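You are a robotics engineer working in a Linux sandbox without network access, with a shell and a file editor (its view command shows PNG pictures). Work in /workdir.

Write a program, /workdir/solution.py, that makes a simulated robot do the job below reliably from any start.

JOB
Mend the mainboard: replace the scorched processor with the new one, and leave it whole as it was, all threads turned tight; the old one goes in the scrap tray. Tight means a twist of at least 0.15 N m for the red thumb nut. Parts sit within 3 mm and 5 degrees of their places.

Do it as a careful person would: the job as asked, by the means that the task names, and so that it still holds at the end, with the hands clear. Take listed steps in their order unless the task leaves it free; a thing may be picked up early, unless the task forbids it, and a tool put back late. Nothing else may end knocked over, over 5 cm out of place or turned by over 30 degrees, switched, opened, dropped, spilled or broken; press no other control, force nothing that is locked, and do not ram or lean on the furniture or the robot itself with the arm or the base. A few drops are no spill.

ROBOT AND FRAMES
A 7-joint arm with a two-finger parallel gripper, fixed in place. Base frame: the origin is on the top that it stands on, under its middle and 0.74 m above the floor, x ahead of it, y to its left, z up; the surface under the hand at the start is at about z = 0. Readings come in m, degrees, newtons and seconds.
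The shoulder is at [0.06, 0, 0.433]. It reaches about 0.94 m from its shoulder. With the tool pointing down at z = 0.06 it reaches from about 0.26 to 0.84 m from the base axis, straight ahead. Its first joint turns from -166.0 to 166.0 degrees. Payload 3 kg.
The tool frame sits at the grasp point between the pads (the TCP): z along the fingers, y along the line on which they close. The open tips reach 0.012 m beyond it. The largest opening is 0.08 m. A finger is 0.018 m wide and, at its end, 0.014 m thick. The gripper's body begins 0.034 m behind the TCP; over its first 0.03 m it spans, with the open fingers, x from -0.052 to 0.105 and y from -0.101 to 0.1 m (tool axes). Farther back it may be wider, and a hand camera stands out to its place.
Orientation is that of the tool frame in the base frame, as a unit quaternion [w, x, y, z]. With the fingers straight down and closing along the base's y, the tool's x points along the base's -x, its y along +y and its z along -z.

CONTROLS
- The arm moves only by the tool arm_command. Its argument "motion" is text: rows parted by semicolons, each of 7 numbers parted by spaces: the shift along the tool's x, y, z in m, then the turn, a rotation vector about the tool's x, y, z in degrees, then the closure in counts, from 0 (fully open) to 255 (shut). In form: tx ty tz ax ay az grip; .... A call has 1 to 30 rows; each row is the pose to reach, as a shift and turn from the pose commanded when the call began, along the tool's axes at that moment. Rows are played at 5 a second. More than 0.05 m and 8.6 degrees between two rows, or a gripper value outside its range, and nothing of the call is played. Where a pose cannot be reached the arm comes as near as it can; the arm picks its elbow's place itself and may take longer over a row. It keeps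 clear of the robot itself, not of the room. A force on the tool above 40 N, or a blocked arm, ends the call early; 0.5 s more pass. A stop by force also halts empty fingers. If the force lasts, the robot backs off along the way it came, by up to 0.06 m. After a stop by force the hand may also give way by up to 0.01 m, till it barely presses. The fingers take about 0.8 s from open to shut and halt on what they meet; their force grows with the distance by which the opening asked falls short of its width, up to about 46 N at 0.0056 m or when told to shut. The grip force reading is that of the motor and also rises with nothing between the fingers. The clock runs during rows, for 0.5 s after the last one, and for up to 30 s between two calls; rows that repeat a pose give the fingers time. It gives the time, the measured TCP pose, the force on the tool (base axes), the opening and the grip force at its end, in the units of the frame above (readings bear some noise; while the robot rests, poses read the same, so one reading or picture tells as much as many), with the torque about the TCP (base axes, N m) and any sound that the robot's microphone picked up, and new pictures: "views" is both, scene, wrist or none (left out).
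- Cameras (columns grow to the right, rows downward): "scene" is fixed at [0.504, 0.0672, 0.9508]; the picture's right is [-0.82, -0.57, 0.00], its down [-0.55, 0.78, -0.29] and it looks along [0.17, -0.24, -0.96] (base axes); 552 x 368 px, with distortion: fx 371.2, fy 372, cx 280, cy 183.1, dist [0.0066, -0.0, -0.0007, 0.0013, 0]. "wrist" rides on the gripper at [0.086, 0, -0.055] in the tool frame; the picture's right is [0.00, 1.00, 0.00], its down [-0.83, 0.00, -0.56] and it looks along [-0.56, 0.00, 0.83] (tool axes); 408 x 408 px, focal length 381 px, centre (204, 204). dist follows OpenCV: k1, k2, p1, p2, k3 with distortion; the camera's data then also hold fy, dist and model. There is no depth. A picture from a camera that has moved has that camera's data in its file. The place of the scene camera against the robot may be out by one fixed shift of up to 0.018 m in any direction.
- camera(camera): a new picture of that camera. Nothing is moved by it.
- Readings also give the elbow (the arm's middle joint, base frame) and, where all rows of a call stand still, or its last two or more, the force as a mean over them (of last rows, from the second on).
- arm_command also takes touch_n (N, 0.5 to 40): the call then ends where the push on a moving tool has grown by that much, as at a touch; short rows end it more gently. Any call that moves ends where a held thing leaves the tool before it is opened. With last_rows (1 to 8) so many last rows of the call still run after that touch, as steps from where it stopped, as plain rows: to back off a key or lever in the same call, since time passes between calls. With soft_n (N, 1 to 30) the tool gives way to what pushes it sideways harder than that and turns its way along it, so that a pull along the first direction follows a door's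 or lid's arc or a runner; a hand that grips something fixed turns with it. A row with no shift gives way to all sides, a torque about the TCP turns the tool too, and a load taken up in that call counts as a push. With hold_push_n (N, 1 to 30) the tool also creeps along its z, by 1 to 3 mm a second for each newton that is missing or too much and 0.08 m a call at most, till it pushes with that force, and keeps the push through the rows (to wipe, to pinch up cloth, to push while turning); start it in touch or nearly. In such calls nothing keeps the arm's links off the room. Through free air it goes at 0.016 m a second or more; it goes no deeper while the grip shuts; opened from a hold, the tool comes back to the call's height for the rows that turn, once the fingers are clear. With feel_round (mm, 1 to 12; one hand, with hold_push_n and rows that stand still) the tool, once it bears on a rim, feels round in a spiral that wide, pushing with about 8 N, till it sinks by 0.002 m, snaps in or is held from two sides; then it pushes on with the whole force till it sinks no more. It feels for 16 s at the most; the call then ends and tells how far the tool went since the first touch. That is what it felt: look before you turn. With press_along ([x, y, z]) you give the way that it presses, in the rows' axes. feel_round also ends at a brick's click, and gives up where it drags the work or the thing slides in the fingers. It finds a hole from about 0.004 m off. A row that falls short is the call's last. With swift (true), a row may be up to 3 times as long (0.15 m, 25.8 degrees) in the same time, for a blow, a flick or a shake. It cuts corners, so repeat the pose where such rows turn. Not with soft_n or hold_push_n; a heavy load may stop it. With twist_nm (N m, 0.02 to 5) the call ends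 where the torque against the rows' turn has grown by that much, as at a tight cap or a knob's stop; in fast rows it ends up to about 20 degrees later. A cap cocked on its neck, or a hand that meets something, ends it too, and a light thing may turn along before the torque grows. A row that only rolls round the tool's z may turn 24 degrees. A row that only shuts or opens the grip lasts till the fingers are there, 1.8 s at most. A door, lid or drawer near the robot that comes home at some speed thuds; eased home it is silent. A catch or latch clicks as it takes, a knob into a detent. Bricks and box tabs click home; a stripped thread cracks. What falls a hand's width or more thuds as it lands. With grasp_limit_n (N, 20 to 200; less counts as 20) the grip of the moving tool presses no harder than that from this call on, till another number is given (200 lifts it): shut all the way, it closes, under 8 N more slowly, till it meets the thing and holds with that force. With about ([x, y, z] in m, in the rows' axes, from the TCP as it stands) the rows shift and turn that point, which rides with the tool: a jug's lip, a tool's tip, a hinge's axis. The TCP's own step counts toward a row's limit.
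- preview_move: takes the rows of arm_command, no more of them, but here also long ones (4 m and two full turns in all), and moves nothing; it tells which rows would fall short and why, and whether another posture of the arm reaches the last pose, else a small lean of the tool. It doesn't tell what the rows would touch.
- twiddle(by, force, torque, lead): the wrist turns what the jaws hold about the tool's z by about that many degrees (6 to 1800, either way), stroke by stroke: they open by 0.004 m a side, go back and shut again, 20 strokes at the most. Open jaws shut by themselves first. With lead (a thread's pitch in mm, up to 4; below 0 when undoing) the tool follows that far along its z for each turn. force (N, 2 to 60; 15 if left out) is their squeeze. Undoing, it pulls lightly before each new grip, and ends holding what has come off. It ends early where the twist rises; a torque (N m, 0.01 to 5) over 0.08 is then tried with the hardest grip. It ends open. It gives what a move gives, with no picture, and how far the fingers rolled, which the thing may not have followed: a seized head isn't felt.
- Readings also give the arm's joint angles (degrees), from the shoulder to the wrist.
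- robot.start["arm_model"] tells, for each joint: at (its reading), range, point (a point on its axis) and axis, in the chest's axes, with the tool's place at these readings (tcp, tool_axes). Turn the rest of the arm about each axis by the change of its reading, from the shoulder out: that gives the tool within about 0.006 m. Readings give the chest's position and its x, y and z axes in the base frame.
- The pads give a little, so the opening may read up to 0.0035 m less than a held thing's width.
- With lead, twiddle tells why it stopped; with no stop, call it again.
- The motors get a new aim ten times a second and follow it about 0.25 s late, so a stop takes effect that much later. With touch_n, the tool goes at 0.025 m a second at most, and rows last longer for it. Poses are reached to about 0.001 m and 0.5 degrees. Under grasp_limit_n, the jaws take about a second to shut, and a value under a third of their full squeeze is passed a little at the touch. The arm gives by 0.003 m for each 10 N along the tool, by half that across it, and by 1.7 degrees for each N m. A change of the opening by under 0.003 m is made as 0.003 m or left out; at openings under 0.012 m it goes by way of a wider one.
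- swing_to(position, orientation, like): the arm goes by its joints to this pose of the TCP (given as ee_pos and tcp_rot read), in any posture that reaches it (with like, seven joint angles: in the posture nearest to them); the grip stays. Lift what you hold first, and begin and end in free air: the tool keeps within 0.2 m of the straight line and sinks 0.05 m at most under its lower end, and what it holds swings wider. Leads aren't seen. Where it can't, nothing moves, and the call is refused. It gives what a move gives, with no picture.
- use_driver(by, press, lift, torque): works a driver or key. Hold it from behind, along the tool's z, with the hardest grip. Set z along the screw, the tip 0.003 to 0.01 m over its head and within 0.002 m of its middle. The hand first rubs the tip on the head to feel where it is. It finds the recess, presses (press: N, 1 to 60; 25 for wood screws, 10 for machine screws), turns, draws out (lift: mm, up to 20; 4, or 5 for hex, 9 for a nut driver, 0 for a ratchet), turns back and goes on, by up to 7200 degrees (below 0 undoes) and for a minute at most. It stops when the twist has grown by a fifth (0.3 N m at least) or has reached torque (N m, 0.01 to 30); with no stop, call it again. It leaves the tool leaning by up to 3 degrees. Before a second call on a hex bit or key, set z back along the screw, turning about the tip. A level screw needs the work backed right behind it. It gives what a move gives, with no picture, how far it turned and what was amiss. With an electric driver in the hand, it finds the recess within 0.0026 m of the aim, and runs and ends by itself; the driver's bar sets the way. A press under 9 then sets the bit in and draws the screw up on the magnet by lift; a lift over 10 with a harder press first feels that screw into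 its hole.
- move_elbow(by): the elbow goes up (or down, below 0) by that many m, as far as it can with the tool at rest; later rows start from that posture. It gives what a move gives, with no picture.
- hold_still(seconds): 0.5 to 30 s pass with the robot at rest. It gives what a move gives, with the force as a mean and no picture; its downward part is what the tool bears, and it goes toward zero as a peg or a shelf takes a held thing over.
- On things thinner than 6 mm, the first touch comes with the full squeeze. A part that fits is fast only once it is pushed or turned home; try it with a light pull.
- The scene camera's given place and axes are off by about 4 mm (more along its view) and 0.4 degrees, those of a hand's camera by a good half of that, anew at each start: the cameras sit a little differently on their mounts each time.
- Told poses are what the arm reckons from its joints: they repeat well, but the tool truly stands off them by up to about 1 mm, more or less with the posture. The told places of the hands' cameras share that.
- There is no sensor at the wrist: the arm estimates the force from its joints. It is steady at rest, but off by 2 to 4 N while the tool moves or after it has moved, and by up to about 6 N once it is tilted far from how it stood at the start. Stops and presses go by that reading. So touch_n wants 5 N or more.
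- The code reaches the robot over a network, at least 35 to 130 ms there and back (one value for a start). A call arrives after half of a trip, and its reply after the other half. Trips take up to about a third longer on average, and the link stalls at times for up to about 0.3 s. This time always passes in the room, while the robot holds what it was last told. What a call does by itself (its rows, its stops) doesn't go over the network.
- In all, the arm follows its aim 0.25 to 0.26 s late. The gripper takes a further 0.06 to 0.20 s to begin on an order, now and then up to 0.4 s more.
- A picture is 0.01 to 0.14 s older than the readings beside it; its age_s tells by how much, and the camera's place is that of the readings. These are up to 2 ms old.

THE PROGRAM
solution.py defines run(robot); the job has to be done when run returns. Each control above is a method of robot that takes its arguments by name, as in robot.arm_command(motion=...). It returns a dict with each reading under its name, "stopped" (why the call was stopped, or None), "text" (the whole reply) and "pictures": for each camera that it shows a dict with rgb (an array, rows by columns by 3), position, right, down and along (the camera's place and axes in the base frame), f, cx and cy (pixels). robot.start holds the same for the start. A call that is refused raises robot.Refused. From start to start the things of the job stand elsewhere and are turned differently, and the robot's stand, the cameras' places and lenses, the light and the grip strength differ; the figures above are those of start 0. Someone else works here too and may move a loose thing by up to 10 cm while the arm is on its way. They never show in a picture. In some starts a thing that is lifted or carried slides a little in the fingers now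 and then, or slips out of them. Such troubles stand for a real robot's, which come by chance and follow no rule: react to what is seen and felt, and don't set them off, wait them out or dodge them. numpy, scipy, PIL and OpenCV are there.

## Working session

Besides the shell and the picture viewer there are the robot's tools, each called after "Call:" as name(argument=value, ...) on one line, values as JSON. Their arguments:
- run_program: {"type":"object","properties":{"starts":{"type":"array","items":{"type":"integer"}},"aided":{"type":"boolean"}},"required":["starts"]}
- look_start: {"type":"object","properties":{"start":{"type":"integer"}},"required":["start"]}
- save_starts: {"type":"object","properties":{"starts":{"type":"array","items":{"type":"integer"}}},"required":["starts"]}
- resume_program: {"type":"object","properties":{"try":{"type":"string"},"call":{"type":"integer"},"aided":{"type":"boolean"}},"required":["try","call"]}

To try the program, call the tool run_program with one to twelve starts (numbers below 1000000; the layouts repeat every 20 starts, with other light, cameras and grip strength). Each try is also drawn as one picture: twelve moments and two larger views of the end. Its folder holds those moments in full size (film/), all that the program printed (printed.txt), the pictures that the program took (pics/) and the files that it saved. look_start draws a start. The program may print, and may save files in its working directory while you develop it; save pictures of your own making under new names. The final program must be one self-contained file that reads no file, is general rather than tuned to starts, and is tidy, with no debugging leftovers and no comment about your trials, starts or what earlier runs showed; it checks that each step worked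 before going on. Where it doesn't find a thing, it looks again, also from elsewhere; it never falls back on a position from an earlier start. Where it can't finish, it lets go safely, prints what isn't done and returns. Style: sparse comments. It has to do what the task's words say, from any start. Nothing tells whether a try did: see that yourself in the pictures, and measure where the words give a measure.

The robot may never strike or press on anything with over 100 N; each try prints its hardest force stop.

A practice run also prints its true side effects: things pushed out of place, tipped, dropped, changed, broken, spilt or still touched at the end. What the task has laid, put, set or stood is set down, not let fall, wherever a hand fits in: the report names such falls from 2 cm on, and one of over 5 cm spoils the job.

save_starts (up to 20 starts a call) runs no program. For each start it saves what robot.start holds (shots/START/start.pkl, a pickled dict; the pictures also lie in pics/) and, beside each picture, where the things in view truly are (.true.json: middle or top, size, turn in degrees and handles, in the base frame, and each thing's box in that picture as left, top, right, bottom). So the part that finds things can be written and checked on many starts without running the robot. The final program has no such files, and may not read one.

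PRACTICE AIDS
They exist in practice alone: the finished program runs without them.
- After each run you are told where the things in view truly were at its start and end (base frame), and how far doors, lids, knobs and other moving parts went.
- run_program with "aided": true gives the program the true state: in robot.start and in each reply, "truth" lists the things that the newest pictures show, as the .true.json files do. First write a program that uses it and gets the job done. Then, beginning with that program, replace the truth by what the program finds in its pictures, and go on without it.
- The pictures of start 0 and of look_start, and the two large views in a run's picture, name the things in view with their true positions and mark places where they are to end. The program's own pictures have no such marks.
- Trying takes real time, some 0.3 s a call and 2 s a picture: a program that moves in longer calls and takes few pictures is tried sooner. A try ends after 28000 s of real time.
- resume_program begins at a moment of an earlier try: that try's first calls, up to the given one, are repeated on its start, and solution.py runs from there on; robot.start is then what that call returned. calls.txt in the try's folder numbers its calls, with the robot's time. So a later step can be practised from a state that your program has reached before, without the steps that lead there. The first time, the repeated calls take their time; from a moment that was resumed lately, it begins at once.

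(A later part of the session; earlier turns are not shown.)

```bash
cd /workdir && cat src/e_fitting.py src/f_ground.py src/z_dev.py; cat dev/build.sh dev/ed.py dev/s2.sh dev/data.py; ls dev
```

```text
# ---------------------------------------------------------------- fitting

GLARE = 0.55  # pixels by which a bright ground eats into the dark nuts


def visible_edges(view, model, pose, boxes):
    edges = model.edges(pose.inv()(view.eye.p))
    return edges[view.sees(pose(edges[:, :3]), boxes)]


def edge_normals(view, pose, edges):
    points = edges[:, :3]
    uv = view.project(pose(points))
    normal = unit(view.project(pose(points + 0.1 * edges[:, 3:6])) - uv)[:, ::-1] * [1, -1]
    inward = view.project(pose(points + 0.1 * edges[:, 6:9])) - uv
    return normal * np.sign((normal * inward).sum(1))[:, None]


def contrast(slope, edges):
    channel = edges[:, 9].astype(int)
    return np.where(channel == ANY, np.sqrt(np.einsum('...c,...c', slope, slope)) / 1.7,
                    np.einsum('...c,...c', slope, CHANNELS[channel]))


class Fit:
    """A model's edges paired with those of one picture."""

    def __init__(self, view, model, pose, reach, boxes):
        self.view, self.pose = view, pose
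        edges = visible_edges(view, model, pose, boxes)
        self.expected = len(edges)
        self.points, self.normal, self.found = np.zeros((0, 3)), np.zeros((0, 2)), np.zeros((0, 2))
        if len(edges):
            self.pair(edges, reach)

    def pair(self, edges, reach):
        view, points = self.view, edges[:, :3]
        uv, normal = view.project(self.pose(points)), edge_normals(view, self.pose, edges)
        tangent = normal[:, ::-1] * [1, -1]
        offsets = np.arange(-reach - 1, reach + 1.01, 0.5)
        across = uv + offsets[:, None, None] * normal
        colour = sum(view.sample(across + k * tangent) for k in (-1.2, 0, 1.2)) / 3
        rise = contrast(colour[2:] - colour[:-2], edges).T
        before, here, after = rise[:, :-2], rise[:, 1:-1], rise[:, 2:]
        offsets = offsets[2:-2]
        peak = (here >= before) & (here > after) & (here > 2.5)
        merit = peak * np.sqrt(np.abs(here)) * np.exp(-0.7 * (offsets / reach) ** 2)
        chosen = merit.argmax(1)
        keep = np.flatnonzero(merit.max(1) > 0)
        at = keep, chosen[keep]
        bend = before[at] - 2 * here[at] + after[at]
        shift = offsets[at[1]] + 0.25 * (before[at] - after[at]) / bend
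        self.points, self.normal = points[keep], normal[keep]
        shift -= GLARE * (edges[keep, 9] == RED)
        self.found = uv[keep] + shift[:, None] * normal[keep]

    def misses(self, pose=None):
        pose = self.pose if pose is None else pose
        return ((self.view.project(pose(self.points)) - self.found) * self.normal).sum(1)

    @property
    def score(self):
        return (np.abs(self.misses()) < 1.2).sum() / (self.expected + 5)


Match = namedtuple('Match', 'pose score fits')
POSSIBLE, LIKELY, SURE, CERTAIN = 0.4, 0.5, 0.62, 0.78
LOOSE = (3, 3, 3, 4, 4, 3)


def descend(residuals, x, rounds=3):
    """Gauss-Newton; residuals(x) gives the values and their weights."""
    for _ in range(rounds):
        values, weights = residuals(x)
        slopes = np.stack([(residuals(x + 0.01 * e)[0] - values) / 0.01 for e in np.eye(len(x))], 1)
        x = x - np.linalg.lstsq(slopes * weights[:, None], values * weights, rcond=None)[0]
    return x


def track(views, model, guess, freedom, boxes=(), reach=12, frame=None):
    """Pull a model onto the pictures; freedom is the spread allowed along the frame's axes."""
    freedom = np.maximum(np.array(freedom, float), 1e-3)
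    frame = frame or guess
    inner, step = frame.inv() @ guess, np.zeros(6)
    for reach in np.geomspace(reach, 2, 5):
        fits = [Fit(view, model, frame.nudged(step) @ inner, reach, boxes) for view in views]

        def residuals(x):
            pose = frame.nudged(x) @ inner
            miss = np.concatenate([fit.misses(pose) for fit in fits])
            weight = 1 / (1 + (miss / (0.4 * reach)) ** 2)
            return np.r_[miss, x], np.r_[weight / (0.4 * reach), 1 / freedom]

        step = descend(residuals, step)
    pose = frame.nudged(step) @ inner
    pose.R = Rotation.from_matrix(pose.R).as_matrix()
    fits = [Fit(view, model, pose, 2, boxes) for view in views]
    return Match(pose, np.mean([fit.score for fit in fits]), fits)


def ranked(matches):
    return sorted(matches, key=lambda match: -match.score)


def best(matches):
    return max(matches, key=lambda match: match.score)


def hunt(views, model, guess, freedom, boxes):
    """Track from ever farther round a guess, as a neighbouring edge may catch a single try."""
    matches = []
    for shift in sorted(grid(0, 8, 4).reshape(-1, 3), key=np.linalg.norm):
        matches.append(track(views, model, guess.shifted(shift), freedom, boxes, 8))
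        if matches[-1].score > CERTAIN:
            break
    return best(matches)


def patches(view, model, z, count):
    """Middles of the likeliest patches of a part's colour, taken to lie at height z."""
    axis = view.eye.R[:, 2]
    distance = (z - view.eye.p[2]) / axis[2]
    cell = max(model.radius / 12, distance / 250)
    points = grid(view.eye.p + distance * axis, distance, cell)
    paint = view.sample(view.project(points), view.paint(model.colour)) * view.sees(points)
    spread = 0.7 * model.radius / cell
    paint = cv2.morphologyEx(paint, cv2.MORPH_CLOSE, disc(round(1.3 * spread)))
    merit = cv2.GaussianBlur(paint, (0, 0), spread) - cv2.GaussianBlur(paint, (0, 0), 2 * spread)
    peak = (merit == cv2.dilate(merit, np.ones((9, 9)))) & (merit > 0.01)
    return points[peak][np.argsort(-merit[peak])[:count]]


def scan(view, model, middle, attitudes, boxes):
    """The place near a patch, and the attitude, at which the model's edges stand out best."""
    pixels = max(1.0, 0.5 * model.grain * view.focal[0] / np.linalg.norm(middle - view.eye.p))
    image = cv2.GaussianBlur(view.rgb, (0, 0), 0.7 * pixels)
    shifts = grid(0, 21, model.grain).reshape(-1, 1, 3)
    slides = view.project(middle + shifts) - view.project(middle)
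    record, found = -np.inf, None
    for attitude in attitudes:
        pose = Pose(middle, attitude) @ Pose(-model.middle)
        edges = visible_edges(view, model, pose, boxes)
        edges = edges[::len(edges) // 120 + 1]
        if len(edges) < 15:
            continue
        uv = view.project(pose(edges[:, :3])) + slides
        across = pixels * edge_normals(view, pose, edges)
        slope = view.sample(uv + across, image) - view.sample(uv - across, image)
        merit = np.tanh(contrast(slope, edges) / 15).sum(1) / (len(edges) + 10)
        if merit.max() > record:
            record, found = merit.max(), pose.shifted(shifts[merit.argmax(), 0])
    return found


def search(view, model, level=0.0, lean=0.0, boxes=(), count=4):
    """Matches of a part that rests at about that level and lean, anywhere in the picture, best first."""
    askew = lean % 180 > 0
    yaws = np.arange(0, 360 if askew else model.period, np.degrees(model.grain / model.radius))
    leans = [rot('y', lean) @ rot('z', spin) for spin in range(0, model.period if askew else 1, 30)]
    freedom = (8, 8, 8, 8, 8, 5) if askew else (5, 5, 0.5, 0, 0, 5)
    matches = []
    for middle in patches(view, model, level + (leans[0] @ model.middle)[2], count):
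        poses = [scan(view, model, middle, [rot('z', yaw) @ each for yaw in yaws], boxes) for each in leans]
        if any(poses):
            matches.append(best(track([view], model, pose, freedom, boxes, 4, Pose(pose(model.middle)))
                                for pose in poses if pose))
    return ranked(matches)


def cross_bearing(sighting, view, model, boxes):
    """Settle how high a sighted part lies, by a second picture from another side."""
    first = sighting.fits[0].view
    middle = sighting.pose(model.middle)
    ray = (middle - first.eye.p) / (middle - first.eye.p)[2]
    shifts = [ray * (z - sighting.pose.p[2]) for z in np.arange(-2, 65, 3)]
    match = best(track([first, view], model, sighting.pose.shifted(shift), LOOSE, boxes, 6, Pose(middle + shift))
                 for shift in shifts)
    return hunt([first, view], model, match.pose, LOOSE, boxes)


def solve_mount(fits):
    """The wrist camera's true seat on the hand, from one board seen from several sides."""
    start = flat(np.mean([fit.pose.p for fit in fits], 0) * [1, 1, 0], fits[0].pose.yaw)
    weights = [0.8 / (1 + (fit.misses() / 0.8) ** 2) for fit in fits]
    spread = np.r_[3, 3, 3, 0.4, 0.4, 0.4, 50, 50, 0.7, 0.05, 0.05, 50,
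                   [0.3, 0.3, 0.3, 0.06, 0.06, 0.06] * len(fits)]

    def residuals(x):
        misses = []
        for fit, wobble in zip(fits, x[12:].reshape(-1, 6)):
            fit.view.remount(x[:6])
            misses.append(fit.misses(start.nudged(x[6:12] + wobble)))
        return np.concatenate(misses + [x]), np.concatenate(weights + [1 / spread])

    x = descend(residuals, np.zeros(len(spread)))
    return x[:6], start.nudged(x[6:12])


# ---------------------------------------------------------------- room on the bench

REACH, FARTHEST = (330, 790), 835
WRIST_MIDDLE, WRIST_PLAY = 45, 140
HAND_BODY = [(-110, 57, -106, 106)]


def wrist_turn(p, yaw):
    """How far the wrist is from the middle of its range with the hand at this place and yaw."""
    return wrap(yaw - bearing(p) - WRIST_MIDDLE)


def handy_yaw(p, yaw):
    """This yaw, or the opposite one where the wrist has no room for it."""
    return yaw if abs(wrist_turn(p, yaw)) < WRIST_PLAY - 15 else yaw + 180


def underside(opening):
    """Points under the fingers and the body of the hand, in the tool's frame."""
    fingers = [(x, side * (opening / 2 + y), z) for x in (-9, -3, 3, 9) for side in (-1, 1)
               for y, z in ((0, 12), (7, 12), (14, 12), (20, 0), (26, -15))]
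    return np.vstack([fingers, lattice((-52, -101, -34), (105, 101, -34), 14)])


def covered(pose, rectangles, points):
    x, y, _ = np.moveaxis(pose.inv()(points), -1, 0)
    return np.any([(x > x0) & (x < x1) & (y > y0) & (y < y1) for x0, x1, y0, y1 in rectangles], 0)


def opened(mask, radius):
    return cv2.morphologyEx(np.uint8(mask), cv2.MORPH_OPEN, disc(radius))


class Ground:
    """A map of the bare bench round the board, and of where the hand should not hang low."""

    CELL = 3.0

    def __init__(self, view, board):
        self.centre, self.points = board.p, grid(board.p, 360, self.CELL)
        off_board = np.abs(board.inv()(self.points) - BOARD.middle)[..., :2].max(-1) - 75
        plain, self.free = self.surfaces(view, off_board)
        bench = opened(self.free | (off_board < 10), 12)
        cv2.fillConvexPoly(bench, cv2.convexHull(cv2.findNonZero(bench)), 1)
        seen = view.sees(self.points)
        clutter = cv2.dilate(opened(seen & ~plain & (bench == 0), 6), disc(4))
        risk = np.select([clutter > 0, seen], [1, 0.1], 0.25)
        self.hazard = self.inset(1 - cv2.erode(bench, disc(4))) * np.float32(risk)

    def inset(self, mask):
        return cv2.distanceTransform(np.uint8(mask), cv2.DIST_L2, 5) * self.CELL

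    def surfaces(self, view, off_board):
        """Wide plain areas, and those of them that are the bench top."""
        image = np.log(cv2.GaussianBlur(view.rgb, (0, 0), 1.2) + 10)
        colour = view.sample(view.project(self.points), image)
        rough = cv2.morphologyEx(colour.mean(2), cv2.MORPH_GRADIENT, disc(1))
        plain = view.sees(self.points) & (off_board > 0) & (rough < 0.14)
        border = plain & (off_board < 50)
        if not border.any():
            return plain, border
        colour -= np.median(colour[border], 0)
        alike = plain & (np.ptp(colour, axis=2) < 0.12) & (np.abs(colour.mean(2) + 0.1) < 0.35)
        count, regions = cv2.connectedComponents(opened(alike, 7), connectivity=4)
        touching = np.bincount(regions[border], minlength=count) > 40
        return opened(plain, 7) > 0, touching[regions] & (regions > 0)

    def danger(self, points):
        cells = np.clip((points - self.points[0, 0]) // self.CELL, 0, len(self.points) - 1).astype(int)
        return self.hazard[cells[:, 1], cells[:, 0]].max()

    def reserve(self, pose, rectangles):
        self.free &= ~covered(pose, rectangles, self.points)

    def spot(self, footprint, near, tall=()):
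        """The best place for a part and the fingers round it, with the hand off the tall points."""
        room, reach = self.inset(self.free), apart(self.points, 0)
        local = grid(0, 156, self.CELL)
        record, found = -np.inf, None
        for turn in range(-180, 180, 15):
            pose = flat((0, 0, 0), near.yaw + turn)
            gap = cv2.erode(room, np.uint8(covered(pose, footprint, local)))
            hazard = cv2.dilate(self.hazard, np.uint8(covered(pose, HAND_BODY, local)))
            fine = (gap > 0) & (reach > REACH[0]) & (reach < REACH[1])
            fine &= np.abs(wrist_turn(np.moveaxis(self.points, -1, 0), pose.yaw)) < WRIST_PLAY
            for point in tall:
                fine &= ~covered(pose, np.add(HAND_BODY, (-12, 12, -12, 12)), point - self.points)
            merit = np.minimum(gap, 20) - hazard - 0.04 * apart(self.points, near.p) - 0.02 * abs(turn)
            merit[~fine] = -np.inf
            if merit.max() > record:
                record, found = merit.max(), pose.shifted(self.points.reshape(-1, 3)[merit.argmax()])
        return found




# ================================================================ DEV ONLY
import sys as _sys, pickle as _pickle, traceback as _tb, json as _json
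np.set_printoptions(suppress=True, precision=2, linewidth=200)
_NAMES = ('processor', 'finned cooler', 'red thumb nut', 'scorched processor', 'mainboard', 'scrap tray', 'chip stand')
_LOG = open('log.txt', 'w')
_print = print
def print(*a): _print(*a); _print('##', *a, file=_LOG, flush=True)
def _log(*a): _print(*a, file=_LOG, flush=True)
def _where():
    return '>'.join(f.name for f in _tb.extract_stack() if f.filename == _where.__code__.co_filename and not f.name.startswith(('_', '<', 'run', 'attempt', 'play', 'follow', 'go')))
class _Spy:
    def __init__(s, r):
        s.r = r; s.start = r.start; s.Refused = r.Refused; s.n = 0; s.seen = {}; s.views = {}; s.last = r.start; s.hook = None
    def __getattr__(s, name):
        def _call(**k):
            r = getattr(s.r, name)(**k); s.n += 1
            if name == 'camera':
                _log(s.n, 'PIC', k['camera'], _where())
                s.views[s.n] = dict(cam=(_J[0].arm.camera.p.tolist(), _J[0].arm.camera.R.tolist()), p=s.last['ee_pos'], q=s.last['tcp_rot'], w=s.last['width'], where=_where(), truth=r.get('truth'), mount=list(_J[0].arm.mount))
                for t in r.get('truth') or []:
                    if t['name'] in _NAMES and 'centre' in t:
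                        key = (t['name'], tuple(t['centre']), t['tilt'], tuple(t['foot_top_z']), round(t['yaw']) % 360)
                        if key not in s.seen:
                            s.seen[key] = 1; _log('      T', t['name'], np.round(np.array(t['centre']) * 1e3), t['yaw'], t['tilt'], t['foot_top_z'])
                return r
            s.last = r
            q = r['tcp_rot']; P = Pose(np.array(r['ee_pos']) * 1e3, Rotation.from_quat([q[1], q[2], q[3], q[0]]).as_matrix())
            extra = ' | '.join(l[:150] for l in r['text'].split('\n') if not l.startswith(('chest', 'elbow', 'truth', 'time', 'ee_pos', 'tcp_rot', 'force:', 'torque', 'width', 'gripper_f', 'joint', 'mean force')))
            o = {a: b for a, b in k.items() if a != 'motion'}
            _log(s.n, f"t{r['time']:.0f}", _where(), o or '', np.round(P.p, 1), f"y{P.yaw:.1f} tl{180 - P.tilt:.1f} F{r['force']} Tz{r['torque'][2]} w{r['width'] * 1e3:.1f}/{r['gripper_force']} q3,7 {r['joint angles'][2]:.0f},{r['joint angles'][6]:.0f}", extra.replace('the force on the tool changed by as much as was asked; the commanded pose', 'TOUCH')[:260])
            if s.hook: s.hook(s, r)
            return s.last
        return _call
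_track = track
def track(views, model, guess, freedom, boxes=(), reach=12, frame=None):
    m = _track(views, model, guess, freedom, boxes, reach, frame)
    name = {id(v): k for k, v in globals().items() if k in ('BOARD', 'NUT', 'CHIP', 'COOLER', 'TRAY')}[id(model)]
    caller = _sys._getframe(1).f_code.co_name
    names = [x.name for x in _tb.extract_stack()][:-1]
    caller = [n for n in names if not n.startswith('<') and n not in ('best', 'fit', 'hunt')][-1]
    f = frame or guess
    text = ' '.join(map(str, ('      fit', caller, name, f'{m.score:.2f}/{m.fits[-1].expected}', np.round(m.pose.p, 2), f'y{m.pose.yaw:.2f} tl{m.pose.tilt:.1f}', 'd', f.step_to(m.pose @ guess.inv() @ f))))
    if caller == 'watch_load': text += f' grip {(f.inv() @ m.pose).p}'
    m.fits[0].text = text
    if not {'best', 'hunt', 'watch_load'} & set(names) and (m.score > 0.45 or caller != 'search'): _log(text)
    return m
_best = best
def best(ms):
    ms = list(ms); m = _best(ms)
    if m.score > 0.45 or 'fit search' not in m.fits[0].text: _log(m.fits[0].text, f'*{[x is m for x in ms].index(True)}/{len(ms)} first {ms[0].score:.2f}')
    return m
_wring = Arm.wring
def _wring2(self, *a):
    t = _wring(self, *a); T = self.robot.r.camera(camera='wrist').get('truth') if self.robot.start.get('truth') else None; self.robot.n += T is not None
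    if T is not None: self.robot.views[self.robot.n] = dict(where='skip')
    _log(f'   >> twist {t:.2f}', [(x['yaw'], x['foot_top_z'][0]) for x in T or [] if x['name'] == 'red thumb nut' and apart(np.array(x['centre']) * 1e3, self.aim.p) < 10]); return t
Arm.wring = _wring2
_J = []
_init = Job.__init__
def _init2(self, arm):
    _init(self, arm); _J.append(self)
Job.__init__ = _init2
_attempt = Job.attempt
_STATES = {}
def _attempt2(self, step, **k):
    robot = self.arm.robot; self.arm.robot = None; reading = self.arm.reading; self.arm.reading = None
    def _flat(o):
        if isinstance(o, Pose): return ('P', o.p.tolist(), o.R.tolist())
        return o
    _STATES[robot.n] = dict(mount=list(self.arm.mount), closure=self.arm.closure, parts={p.name: (_flat(p.pose), bool(p.mounted)) for p in self.parts + [self.board, self.tray]})
    self.arm.robot = robot; self.arm.reading = reading
    _log('==== STEP', len(_STATES) - 1, 'at call', robot.n)
    return _attempt(self, step, **k)
Job.attempt = _attempt2
_run = run
def run(robot):
    spy = _Spy(robot)
    try:
        if '_setup' in globals(): _setup(spy)
        _run(spy)
    except Exception:
        _log(_tb.format_exc()); _print(_tb.format_exc())
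    finally:
        _print('\n' * 3000)
        _json.dump(spy.views, open('views.json', 'w')); _json.dump(_STATES, open('states.json', 'w'))
cd /workdir; cat src/[a-e]_*.py > dev/V.py; cat src/[a-y]_*.py > dev/S.py
if [ "$1" = dev ]; then cat dev/S.py src/z_dev.py $2 $3 > solution.py; fi
if [ "$1" = final ]; then cp dev/S.py solution.py; fi
python -c "import ast;ast.parse(open('/workdir/solution.py').read())"
def sub(f,a,b):
    import glob
    f=glob.glob(f'/workdir/src/{f}_*')[0] if len(f)==1 else f
    s=open(f).read(); assert s.count(a)==1,(f,a,s.count(a)); open(f,'w').write(s.replace(a,b))
def between(f,a,b,new):
    import glob
    f=glob.glob(f'/workdir/src/{f}_*')[0] if len(f)==1 else f
    s=open(f).read(); assert s.count(a)==1,(f,a,s.count(a)); i=s.index(a); j=s.index(b,i+1) if b else len(s); open(f,'w').write(s[:i]+new+s[j:])
sh /workdir/dev/sum.sh $1 | sed 's/## Mishap: //; s/   */ /' | cut -c1-80 | tr '\n' ';' | sed 's/==/\n==/g; s/FORCED DROP/FD/g; s/processor/p/g'; echo
import json,glob,re,numpy as np,cv2
from PIL import Image
from vis import load
def CAM(S): return S.Pose([86.15,-.05,-53.9],S.Rotation.from_matrix(np.array([[0,-.8269,-.5624],[1,0,0],[0,-.5624,.8269]])).as_matrix())
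def toolpose(S,d):
    """tool pose from camera pose with the mount of the run's first picture (nominal if unknown)"""
    cam=S.View(d).told
    nom=S.Pose([85.7,0,-54.5],np.array([[0,-.8265,-.5628],[1,0,0],[0,-.5628,.8265]]))
    return cam@nom.inv()
def runviews(S,run):
    log=json.load(open(f'/workdir/runs/{run}/log.json'))
    fs=sorted(glob.glob(f'/workdir/runs/{run}/pics/*wrist.png'))[1:]
    out=[]
    for f,l in zip(fs,log):
        q=l['q']; tool=S.Pose(np.array(l['p'])*1e3,S.Rotation.from_quat([q[1],q[2],q[3],q[0]]).as_matrix())
        v=S.View(load(f),tool=tool,width=l['w']*1e3); v.truth=l['truth']; v.name=f; out.append(v)
    return out
def fview(S,f,w):
    d=load(f); v=S.View(d,tool=toolpose(S,d),width=w); v.name=str(f); return v
def draw(ms,scale=2,k=-1):
    fits=[m.fits[k] for m in ms]
    v=fits[0].view
    im=cv2.resize(v.rgb.astype(np.uint8),None,fx=scale,fy=scale,interpolation=cv2.INTER_CUBIC)
    for f in fits:
        uv=(v.project(f.pose(f.points))+.5)*scale-.5; m=np.abs(f.misses())
        for p,e in zip(uv,m):
            cv2.circle(im,(int(p[0]*16),int(p[1]*16)),20,(0,255,0) if e<0.6 else (255,255,0) if e<1.2 else (255,0,255),-1,cv2.LINE_AA,4)
    cv2.putText(im,' '.join(f'{f.score:.2f}' for f in ms),(5,20),0,.7,(255,0,255),2)
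    return im
def sheet(ims,cols,out='/workdir/pics/m.png'):
    h=max(i.shape[0] for i in ims);w=max(i.shape[1] for i in ims)
    W=np.zeros((h*((len(ims)+cols-1)//cols),w*cols,3),np.uint8)
    for k,i in enumerate(ims): W[h*(k//cols):h*(k//cols)+i.shape[0],w*(k%cols):w*(k%cols)+i.shape[1]]=i
    Image.fromarray(W).save(out)
def views(S,run,match=''):
    """views of a dev run, by call number"""
    L=json.load(open(f'/workdir/runs/{run}/views.json')); out={}
    fs=[f for f in sorted(glob.glob(f'/workdir/runs/{run}/pics/*.png'),key=lambda f:int(f.split('/')[-1].split('_')[0])) if '/000_' not in f][-len(L):]
    st=[]
    for (n,l),f in list(zip(L.items(),fs))[:25]:
        if 'wrist' in f and l['where']!='skip':
            q=l['q']; tool=S.Pose(np.array(l['p'])*1e3,S.Rotation.from_quat([q[1],q[2],q[3],q[0]]).as_matrix())
            st.append(CAM(S).step_to(tool.inv()@S.View(load(f)).told))
    cam=CAM(S).nudged(np.median(st,0)); views.spread=np.std(st,0); views.med=np.median(st,0)
    for (n,l),f in zip(L.items(),fs):
        if not re.search(match,l['where']) or l['where']=='skip': continue
        q=l['q']; tool=S.Pose(np.array(l['p'])*1e3,S.Rotation.from_quat([q[1],q[2],q[3],q[0]]).as_matrix())
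        v=S.View(load(f),np.array(l['mount']),S.Pose(l['cam'][0],np.array(l['cam'][1])) if 'cam' in l else cam,l['w']*1e3) if 'wrist' in f else S.View(load(f))
        v.truth=l['truth']; v.name=l['where']; v.file=f; out[int(n)]=v
    return out
S.py
S3.py
V.py
after.sh
base.py
build.sh
crop.py
data.py
drops.py
e30.py
e31.py
e32.py
e33.py
e34.py
e35.py
e36.py
e37.py
e38.py
e39.py
ed.py
fitboard.py
fitparts.py
last.sh
lg.sh
mont.py
pv.py
s2.sh
sum.sh
t1.py
t10.py
t11.py
t12.py
t13.py
t14.py
t15.py
t16.py
t17.py
t18.py
t2.py
t20.py
t21.py
t22.py
t23.py
t24.py
t25.py
t26.py
t27.py
t28.py
t29.py
t3.py
t30.py
t31.py
t4.py
t5.py
t6.py
t7.py
t8.py
t9.py
v_core.py
v_models.py
vis.py
x1.py
x2.py
x_drop.py
x_tq.py
```

```bash
cd /workdir && ls runs | tail -30; grep -n "STEP\|##" runs/019_start108/log.txt | head -40; awk '/==== STEP 3/{f=1} f{print; n++} n>60{exit}' runs/019_start108/log.txt | cut -c1-230
```

```text
017_start71
017_start74
017_start77
017_start79
018_start60
018_start61
018_start64
018_start65
018_start66
018_start69
018_start70
018_start71
018_start74
018_start79
018_start83
018_start88
019_start100
019_start101
019_start102
019_start103
019_start104
019_start105
019_start106
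019_start107
019_start108
019_start109
019_start110
019_start111
020_start107
020_start111
1:==== STEP 0 at call 0
34:## Done: find the mainboard
35:==== STEP 1 at call 13
83:## Done: take off the first nut
84:==== STEP 2 at call 49
133:## Done: take off the second nut
134:==== STEP 3 at call 84
149:## Mishap: the part slipped out of the fingers
248:## Done: lift off the cooler
249:==== STEP 4 at call 128
289:## Done: put the scorched processor in the scrap tray
290:==== STEP 5 at call 154
319:## Mishap: the new processor needs a new grip
347:## Done: seat the new processor
348:==== STEP 6 at call 193
367:## Mishap: the cooler needs a new grip
386:## Mishap: the cooler needs a new grip
405:## Mishap: the cooler found no footing where it was to be set down
415:## Mishap: the cooler needs a new grip
425:## Stopped: there is no room on the bench for the cooler. Not done: put the cooler back; screw on the first nut; screw on the second nut; tighten both nuts; look the work over
426:==== STEP 7 at call 250
427:==== STEP 7 at call 250
433:==== STEP 8 at call 255
==== STEP 3 at call 84
85 t484 remove_cooler>plan_parking>wide_views>gaze>travel  [ 423.2 -243.8  369.7] y-29.7 tl10.2 F[1.1, 1.2, 2.9] Tz0.17 w36.2/0.1 q3,7 -6,-3 
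86 PIC wrist remove_cooler>plan_parking>wide_views>gaze>view
      T red thumb nut [ 654. -267.   19.] 30.0 0 [0.0, 0.038]
87 t486 remove_cooler>get_hold_of>pick>jaws  [ 423.2 -243.9  369.6] y-29.7 tl10.2 F[1.2, 1.2, 2.8] Tz0.17 w64.3/0.1 q3,7 -6,-3 
88 t489 remove_cooler>get_hold_of>pick>over_board>travel  [ 530.5 -302.8  101.5] y0.2 tl0.2 F[-0.4, 1.4, 0.1] Tz-0.05 w64.3/0.1 q3,7 -1,-34 
89 PIC wrist remove_cooler>get_hold_of>pick>over_board>view
      fit watch_board BOARD 0.96/258 [ 530.3  -302.34   -0.18] y-0.06 tl0.0 d [-0.05  0.25  0.    0.   -0.    0.03] *0/1 first 0.96
      fit seated COOLER 0.91/227 [ 530.71 -302.48   26.26] y0.12 tl0.4 d [ 0.41 -0.14 -0.26  0.01 -0.38  0.18]
90 t490 remove_cooler>get_hold_of>pick>close_on  [ 530.7 -302.6   96.6] y0.2 tl0.3 F[0.9, 1.1, 1.0] Tz-0.05 w64.3/0.1 q3,7 -1,-34 
91 t492 remove_cooler>get_hold_of>pick>close_on>feel {'touch_n': 7} [ 530.9 -302.6   59.6] y0.2 tl0.3 F[-0.8, 1.1, 1.8] Tz0.03 w64.3/0.0 q3,7 -1,-34 
92 t496 remove_cooler>get_hold_of>pick>close_on>feel {'touch_n': 5} [ 531.1 -303.4   46.7] y0.2 tl0.3 F[-1.2, 1.9, 2.2] Tz-0.04 w64.3/0.1 q3,7 -0,-34 
93 t497 remove_cooler>get_hold_of>pick>take>grasp {'grasp_limit_n': 35} [ 530.6 -302.4   46.4] y0.1 tl0.3 F[-0.1, 1.7, 1.5] Tz-0.07 w51.8/34.3 q3,7 -1,-34 
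94 t499 remove_cooler>get_hold_of>pick>take>rise {'touch_n': 12} [ 530.6 -302.8   61.7] y0.1 tl0.2 F[0.7, 0.3, -0.4] Tz-0.01 w51.8/33.8 q3,7 -1,-34 
95 t501 remove_cooler>park>set_down>travel  [ 601.4 -351.3   68. ] y-40.2 tl0.3 F[0.9, 0.3, 1.0] Tz0.05 w13.4/0.1 q3,7 -9,-1 stopped in row 8: the held thing left the tool; the commanded pose is now the measured one
## Mishap: the part slipped out of the fingers
96 t502 recover>jaws  [ 601.4 -351.4   67.8] y-40.2 tl0.2 F[2.2, 0.3, 0.9] Tz0.05 w36.2/0.0 q3,7 -9,-1 
97 t504 remove_cooler>get_hold_of>pick>jaws  [ 601.4 -351.4   67.8] y-40.2 tl0.2 F[2.2, 0.3, 0.9] Tz0.05 w64.3/0.0 q3,7 -9,-1 
98 t506 remove_cooler>get_hold_of>pick>locate>sightings>wide_views>gaze>travel  [ 530.3 -311.3  189.7] y-30.4 tl0.2 F[-1.2, 1.7, 0.3] Tz0.08 w64.3/0.0 q3,7 -10,-9 
99 PIC wrist remove_cooler>get_hold_of>pick>locate>sightings>wide_views>gaze>view
      T finned cooler [ 571. -328.   42.] 133.0 20 [0.018, 0.066]
      T scorched processor [ 530. -302.   24.] -180.0 0 [0.022, 0.027]
      fit search COOLER 0.45/194 [ 747.08 -514.22    0.1 ] y156.49 tl0.0 d [ 1.21 -1.51  0.1  -0.   -0.   -1.08] *0/1 first 0.45
      fit search COOLER 0.61/252 [ 576.17 -327.45   26.77] y132.72 tl0.0 d [ 0.2   1.03  0.07 -0.   -0.    0.94] *0/1 first 0.61
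      fit search COOLER 0.87/259 [ 580.11 -326.69   19.35] y-46.22 tl21.5 d [-5.7  -2.63  3.38 11.76 -6.09  3.6 ] *5/6 first 0.70
      fit search COOLER 0.56/244 [ 739.34 -499.84    8.47] y20.34 tl14.0 d [ 7.11 -6.22 -6.42 -2.37 -1.08 -2.57] *5/6 first 0.54
      fit search COOLER 0.61/134 [ 704.48 -303.68   17.2 ] y145.56 tl23.5 d [-2.96  1.39  0.87 -1.51  8.61  1.19] *5/6 first 0.48
      fit search COOLER 0.56/124 [ 637.21 -492.41   16.92] y-16.99 tl17.6 d [-2.82  0.24  1.57  2.77  0.14 -1.69] *3/6 first 0.41
      fit search COOLER 0.71/263 [ 584.6  -327.91   10.77] y-45.20 tl26.2 d [ 4.48 -1.24 -6.38 -2.13  3.43 -0.42] *4/6 first 0.46
      fit search COOLER 0.61/252 [ 729.88 -491.43   16.19] y56.55 tl33.4 d [ 5.6  -3.38 -2.65  3.6   4.8  -0.57] *5/6 first 0.54
      fit search COOLER 0.62/122 [ 709.14 -297.89   14.33] y154.72 tl33.2 d [ 2.82  1.34 -4.46  1.14  4.04  3.23] *4/6 first 0.59
      fit search COOLER 0.70/161 [ 639.87 -491.73   16.07] y8.67 tl38.1 d [ 2.48 -5.72 -4.08  8.59 -0.76  3.33] *4/6 first 0.50
100 t539 remove_cooler>get_hold_of>pick>locate>sightings>gaze>travel  [ 570.6 -275.9  195. ] y-90.4 tl0.0 F[1.1, 1.1, 0.5] Tz0.02 w64.3/0.2 q3,7 -21,50 
101 PIC wrist remove_cooler>get_hold_of>pick>locate>sightings>gaze>view
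      fit cross_bearing COOLER 0.84/214 [ 577.81 -325.3    22.83] y-46.45 tl21.2 d [-2.22  1.19  3.88  0.68  0.61  0.1 ] *7/23 first 0.39
      fit cross_bearing COOLER 0.81/214 [ 577.54 -325.19   23.17] y-46.42 tl21.1 d [-0.21  0.01  0.39 -0.07  0.1   0.03] *0/1 first 0.81
      fit cross_bearing COOLER 0.74/237 [ 581.61 -326.31   15.18] y-45.16 tl26.2 d [ 0.05 -0.62 -0.82  1.3   0.25  0.48] *6/23 first 0.53
      fit cross_bearing COOLER 0.75/211 [ 578.89 -325.86   21.35] y-46.38 tl21.8 d [-3.66  3.47  6.3  -2.3   5.55 -0.71] *1/25 first 0.73
      fit cross_bearing COOLER 0.62/254 [ 572.   -324.68   34.42] y132.75 tl5.3 d [ 0.46 -2.23 -2.7   3.67 -3.84  0.03] *13/23 first 0.41
      fit cross_bearing COOLER 0.77/254 [ 574.84 -324.98   28.53] y133.10 tl14.3 d [-5.09  1.38 -5.78 -8.74  2.58  0.15] *4/25 first 0.60
      fit cross_bearing COOLER 0.42/260 [ 555.46 -326.8    18.88] y30.58 tl2.2 d [ 0.94  0.03 -0.14 -1.13  1.86 -1.26] *7/23 first 0.40
      fit cross_bearing COOLER 0.44/260 [ 555.3  -330.69   19.17] y30.32 tl3.3 d [-0.1   0.18  0.29  1.04  0.99 -0.21] *1/25 first 0.41
      fit cross_bearing COOLER 0.81/214 [ 577.54 -325.19   23.17] y-46.42 tl21.1 d [-0.21  0.01  0.39 -0.07  0.1   0.03] *0/4 first 0.81
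102 t551 remove_cooler>get_hold_of>pick>locate>measure>travel  [ 577.5 -325.3   98.7] y41.0 tl0.1 F[1.7, 1.0, 0.6] Tz-0.11 w64.3/0.0 q3,7 6,-67 
103 PIC wrist remove_cooler>get_hold_of>pick>locate>measure>view
      fit measure COOLER 0.64/197 [ 578.   -324.46   23.86] y-46.59 tl22.5 d [-0.17  1.02  0.38  1.46 -0.02 -0.34] *0/25 first 0.64
104 t557 remove_cooler>get_hold_of>pick>locate>sightings>gaze>travel  [ 633.1 -453.7  187.6] y-90.5 tl0.3 F[0.7, 0.1, 0.8] Tz-0.16 w64.3/0.0 q3,7 -19,42 
105 PIC wrist remove_cooler>get_hold_of>pick>locate>sightings>gaze>view
      fit cross_bearing COOLER 0.55/264 [ 642.76 -497.43    9.75] y8.89 tl39.1 d [ 0.45 -2.59 -3.54  1.19  0.33  0.32] *5/23 first 0.54
      fit cross_bearing COOLER 0.52/264 [ 643.13 -498.94    7.98] y9.32 tl39.6 d [-0.04 -2.28 -0.56  0.69  0.25  0.15] *0/25 first 0.52
      fit cross_bearing COOLER 0.46/262 [ 637.85 -494.24   14.66] y-17.50 tl19.0 d [-0.18 -1.39 -1.54  1.42  0.12 -0.34] *6/23 first 0.37
      fit cross_bearing COOLER 0.46/260 [ 645.72 -495.42   14.03] y-19.26 tl21.9 d [ 0.23 -1.31 -0.21  2.92  0.12 -1.55] *11/25 first 0.46
      fit cross_bearing COOLER 0.52/264 [ 643.13 -498.94    7.98] y9.32 tl39.6 d [-0.04 -2.28 -0.56  0.69  0.25  0.15] *0/2 first 0.52
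106 t564 remove_cooler>get_hold_of>pick>locate>sightings>gaze>gaze>travel  [ 722.3 -135.9  337.3] y-90.5 tl0.3 F[-0.3, -0.6, -0.3] Tz-0.19 w64.3/0.1 q3,7 -20,72 
107 PIC wrist remove_cooler>get_hold_of>pick>locate>sightings>gaze>gaze>view
      fit cross_bearing COOLER 0.50/252 [ 713.47 -300.1     7.85] y155.96 tl36.7 d [-0.05 -1.08 -3.1  -1.55  3.14  0.08] *4/23 first 0.42
      fit cross_bearing COOLER 0.52/242 [ 705.83 -296.14    8.41] y156.41 tl36.6 d [-0.11  0.18  0.63 -0.87 -0.98  0.81] *17/25 first 0.50
      fit cross_bearing COOLER 0.49/250 [ 706.46 -304.11   14.76] y145.15 tl24.7 d [ 0.96  0.33 -1.47 -1.46  1.19 -0.45] *6/23 first 0.47
      fit cross_bearing COOLER 0.48/250 [ 706.62 -304.32   14.41] y144.94 tl25.5 d [-0.35 -0.02 -0.26  1.08 -0.08 -0.6 ] *0/25 first 0.48
      fit cross_bearing COOLER 0.40/246 [ 709.07 -292.66   13.85] y144.71 tl0.5 d [-1.12  0.8   0.85 -0.49 -0.16  1.7 ] *5/23 first 0.36
      fit cross_bearing COOLER 0.43/235 [ 708.8  -295.49   13.95] y146.87 tl1.1 d [ 0.9  -0.8   0.11  0.09 -1.46  2.16] *1/25 first 0.39
```

```bash
cd /workdir && sed -n 195,425p runs/019_start108/log.txt | grep -v "fit search\|fit cross_b" | grep -v "PIC" | grep -i "cooler\|##\|STEP" | cut -c1-200 | head -90
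```

```text
108 t571 remove_cooler>get_hold_of>pick>locate>sightings>gaze>travel  [ 660.4 -435.9  204. ] y-90.3 tl0.2 F[-0.9, 1.0, 0.9] Tz0.05 w64.3/0.0 q3,7 -19,46 
110 t578 remove_cooler>get_hold_of>pick>locate>sightings>wide_views>gaze>travel  [ 424.6 -249.3  370.2] y-30.4 tl0.2 F[1.4, -0.2, 0.8] Tz-0.08 w64.3/0.1 q3,7 -19,1 
112 t612 remove_cooler>get_hold_of>pick>locate>sightings>gaze>travel  [ 578.4 -280.6  182.6] y-90.3 tl0.3 F[-0.1, 0.8, 1.5] Tz0.12 w64.3/0.0 q3,7 -16,52 
114 t621 remove_cooler>get_hold_of>pick>locate>measure>travel  [ 576.2 -325.2  104.4] y42.2 tl0.0 F[0.2, 1.7, 1.4] Tz0.05 w64.3/0.0 q3,7 9,-66 
      fit measure COOLER 0.83/238 [ 575.32 -325.     29.27] y-47.03 tl20.2 d [-0.17  0.06  0.23  0.36 -0.   -0.21] *0/1 first 0.83
116 t624 remove_cooler>get_hold_of>pick>close_on>travel  [ 556.3 -339.7   95.1] y42.3 tl20.0 F[-0.2, 2.8, 1.0] Tz-0.23 w64.3/0.1 q3,7 29,-88 
117 t627 remove_cooler>get_hold_of>pick>close_on>feel {'touch_n': 7} [ 566.5 -331.9   60.4] y42.3 tl20.5 F[1.2, 1.6, 1.1] Tz0.0 w64.3/0.2 q3,7 27,-87 
118 t630 remove_cooler>get_hold_of>pick>close_on>feel {'touch_n': 5} [ 569.7 -329.1   47.8] y42.3 tl20.5 F[-2.6, 1.9, 1.1] Tz-0.16 w64.3/0.2 q3,7 26,-87 
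119 t632 remove_cooler>get_hold_of>pick>take>grasp {'grasp_limit_n': 35} [ 569.7 -329.1   47.8] y42.3 tl20.5 F[-2.7, 2.0, 1.1] Tz-0.15 w51.8/34.2 q3,7 26,-87 
120 t634 remove_cooler>get_hold_of>pick>take>rise {'touch_n': 12} [ 569.6 -328.7   62.8] y42.3 tl20.5 F[-1.0, 1.0, -0.4] Tz-0.1 w51.8/34.1 q3,7 27,-87 
121 t639 remove_cooler>park>set_down>travel  [ 662.6 -392.5   63. ] y-75.0 tl0.4 F[1.5, 0.1, -0.1] Tz-0.08 w51.8/34.0 q3,7 -19,30 
122 t640 remove_cooler>park>set_down>travel  [ 662.5 -392.5   62.5] y-75.0 tl0.4 F[1.9, 0.6, 0.3] Tz-0.04 w51.8/34.2 q3,7 -19,30 
      T finned cooler [ 662. -391.   57.] 15.0 0 [0.043, 0.071]
      fit watch_load COOLER 0.69/96 [ 662.59 -391.27   43.04] y-164.33 tl0.3 d [ 0.42  0.73 -0.11  0.02 -0.01 -0.67] grip [ 0.39  0.7  19.68] *0/20 first 0.69
124 t641 remove_cooler>park>set_down  [ 661.5 -392.6   62.3] y-75.8 tl0.4 F[1.2, 0.3, 0.0] Tz0.02 w51.8/33.8 q3,7 -19,30 
125 t643 remove_cooler>park>set_down>feel {'touch_n': 7} [ 662.  -393.2   32.7] y-75.8 tl0.4 F[0.0, 1.9, 0.4] Tz-0.05 w51.8/34.8 q3,7 -18,30 
126 t647 remove_cooler>park>set_down>feel {'touch_n': 5} [ 662.3 -393.3   19.5] y-75.8 tl0.4 F[1.5, 0.8, 0.8] Tz0.11 w51.8/34.6 q3,7 -18,30 stopped in row 18: TOUCH now lies on the row's line, as far 
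127 t648 remove_cooler>park>release>jaws  [ 662.3 -393.3   19.4] y-75.8 tl0.4 F[2.1, 0.9, 0.3] Tz0.11 w64.0/0.1 q3,7 -18,30 
128 t649 remove_cooler>park>release>rise  [ 662.  -393.2   54.3] y-75.8 tl0.4 F[0.4, 1.0, 0.7] Tz-0.03 w64.0/0.0 q3,7 -18,30 
## Done: lift off the cooler
==== STEP 4 at call 128
      T finned cooler [ 662. -392.   14.] 14.0 0 [0.0, 0.027]
## Done: put the scorched processor in the scrap tray
==== STEP 5 at call 154
## Mishap: the new processor needs a new grip
## Done: seat the new processor
==== STEP 6 at call 193
      fit measure COOLER 0.88/236 [ 662.62 -392.37   -0.18] y-165.65 tl0.0 d [ 0.2  -0.55  0.   -0.    0.   -0.52] *0/1 first 0.88
      T finned cooler [ 662. -392.   56.] 15.0 0 [0.043, 0.07]
      fit watch_load COOLER 0.64/109 [ 662.51 -392.3    42.3 ] y-165.26 tl0.1 d [-0.62  0.71  0.16 -0.07  0.01  0.13] grip [-0.42  0.74 20.35] *0/20 first 0.64
## Mishap: the cooler needs a new grip
      T finned cooler [ 662. -392.   14.] 15.0 0 [0.0, 0.027]
      fit measure COOLER 0.88/237 [ 661.81 -392.41   -0.18] y-164.73 tl0.0 d [ 1.16 -0.73  0.   -0.    0.    0.3 ] *0/1 first 0.88
      T finned cooler [ 440. -428.   56.] 0.0 0 [0.043, 0.07]
      fit watch_load COOLER 0.77/88 [ 440.34 -428.3    42.69] y-179.72 tl0.1 d [-0.59  0.73  0.02  0.02 -0.01 -0.14] grip [-0.9   0.81 20.3 ] *0/20 first 0.77
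## Mishap: the cooler needs a new grip
      T finned cooler [ 440. -428.   14.] 0.0 0 [0.0, 0.027]
      fit measure COOLER 0.92/236 [ 439.97 -428.3    -0.18] y179.52 tl0.0 d [ 0.52 -0.7  -0.   -0.    0.   -0.45] *0/1 first 0.92
      T finned cooler [ 404. -299.   57.] -30.0 0 [0.043, 0.071]
      fit watch_load COOLER 0.76/83 [ 404.13 -298.35   43.31] y149.64 tl0.2 d [0.21 0.56 0.08 0.04 0.   0.54] grip [-0.49  0.59 19.76] *0/20 first 0.76
## Mishap: the cooler found no footing where it was to be set down
      T finned cooler [ 662. -209.   57.] 60.0 0 [0.043, 0.07]
      fit watch_load COOLER 0.79/84 [ 662.   -209.25   42.74] y-120.94 tl0.2 d [ 0.05 -0.04 -0.    0.03 -0.01  0.27] grip [-0.45  0.54 19.76] *0/20 first 0.79
## Mishap: the cooler needs a new grip
      T finned cooler [ 661. -209.   14.] 60.0 0 [0.0, 0.027]
      fit measure COOLER 0.83/236 [ 662.07 -208.96   -0.18] y-119.94 tl0.0 d [ 0.16 -1.14  0.    0.    0.    0.69] *0/1 first 0.83
## Stopped: there is no room on the bench for the cooler. Not done: put the cooler back; screw on the first nut; screw on the second nut; tighten both nuts; look the work over
```

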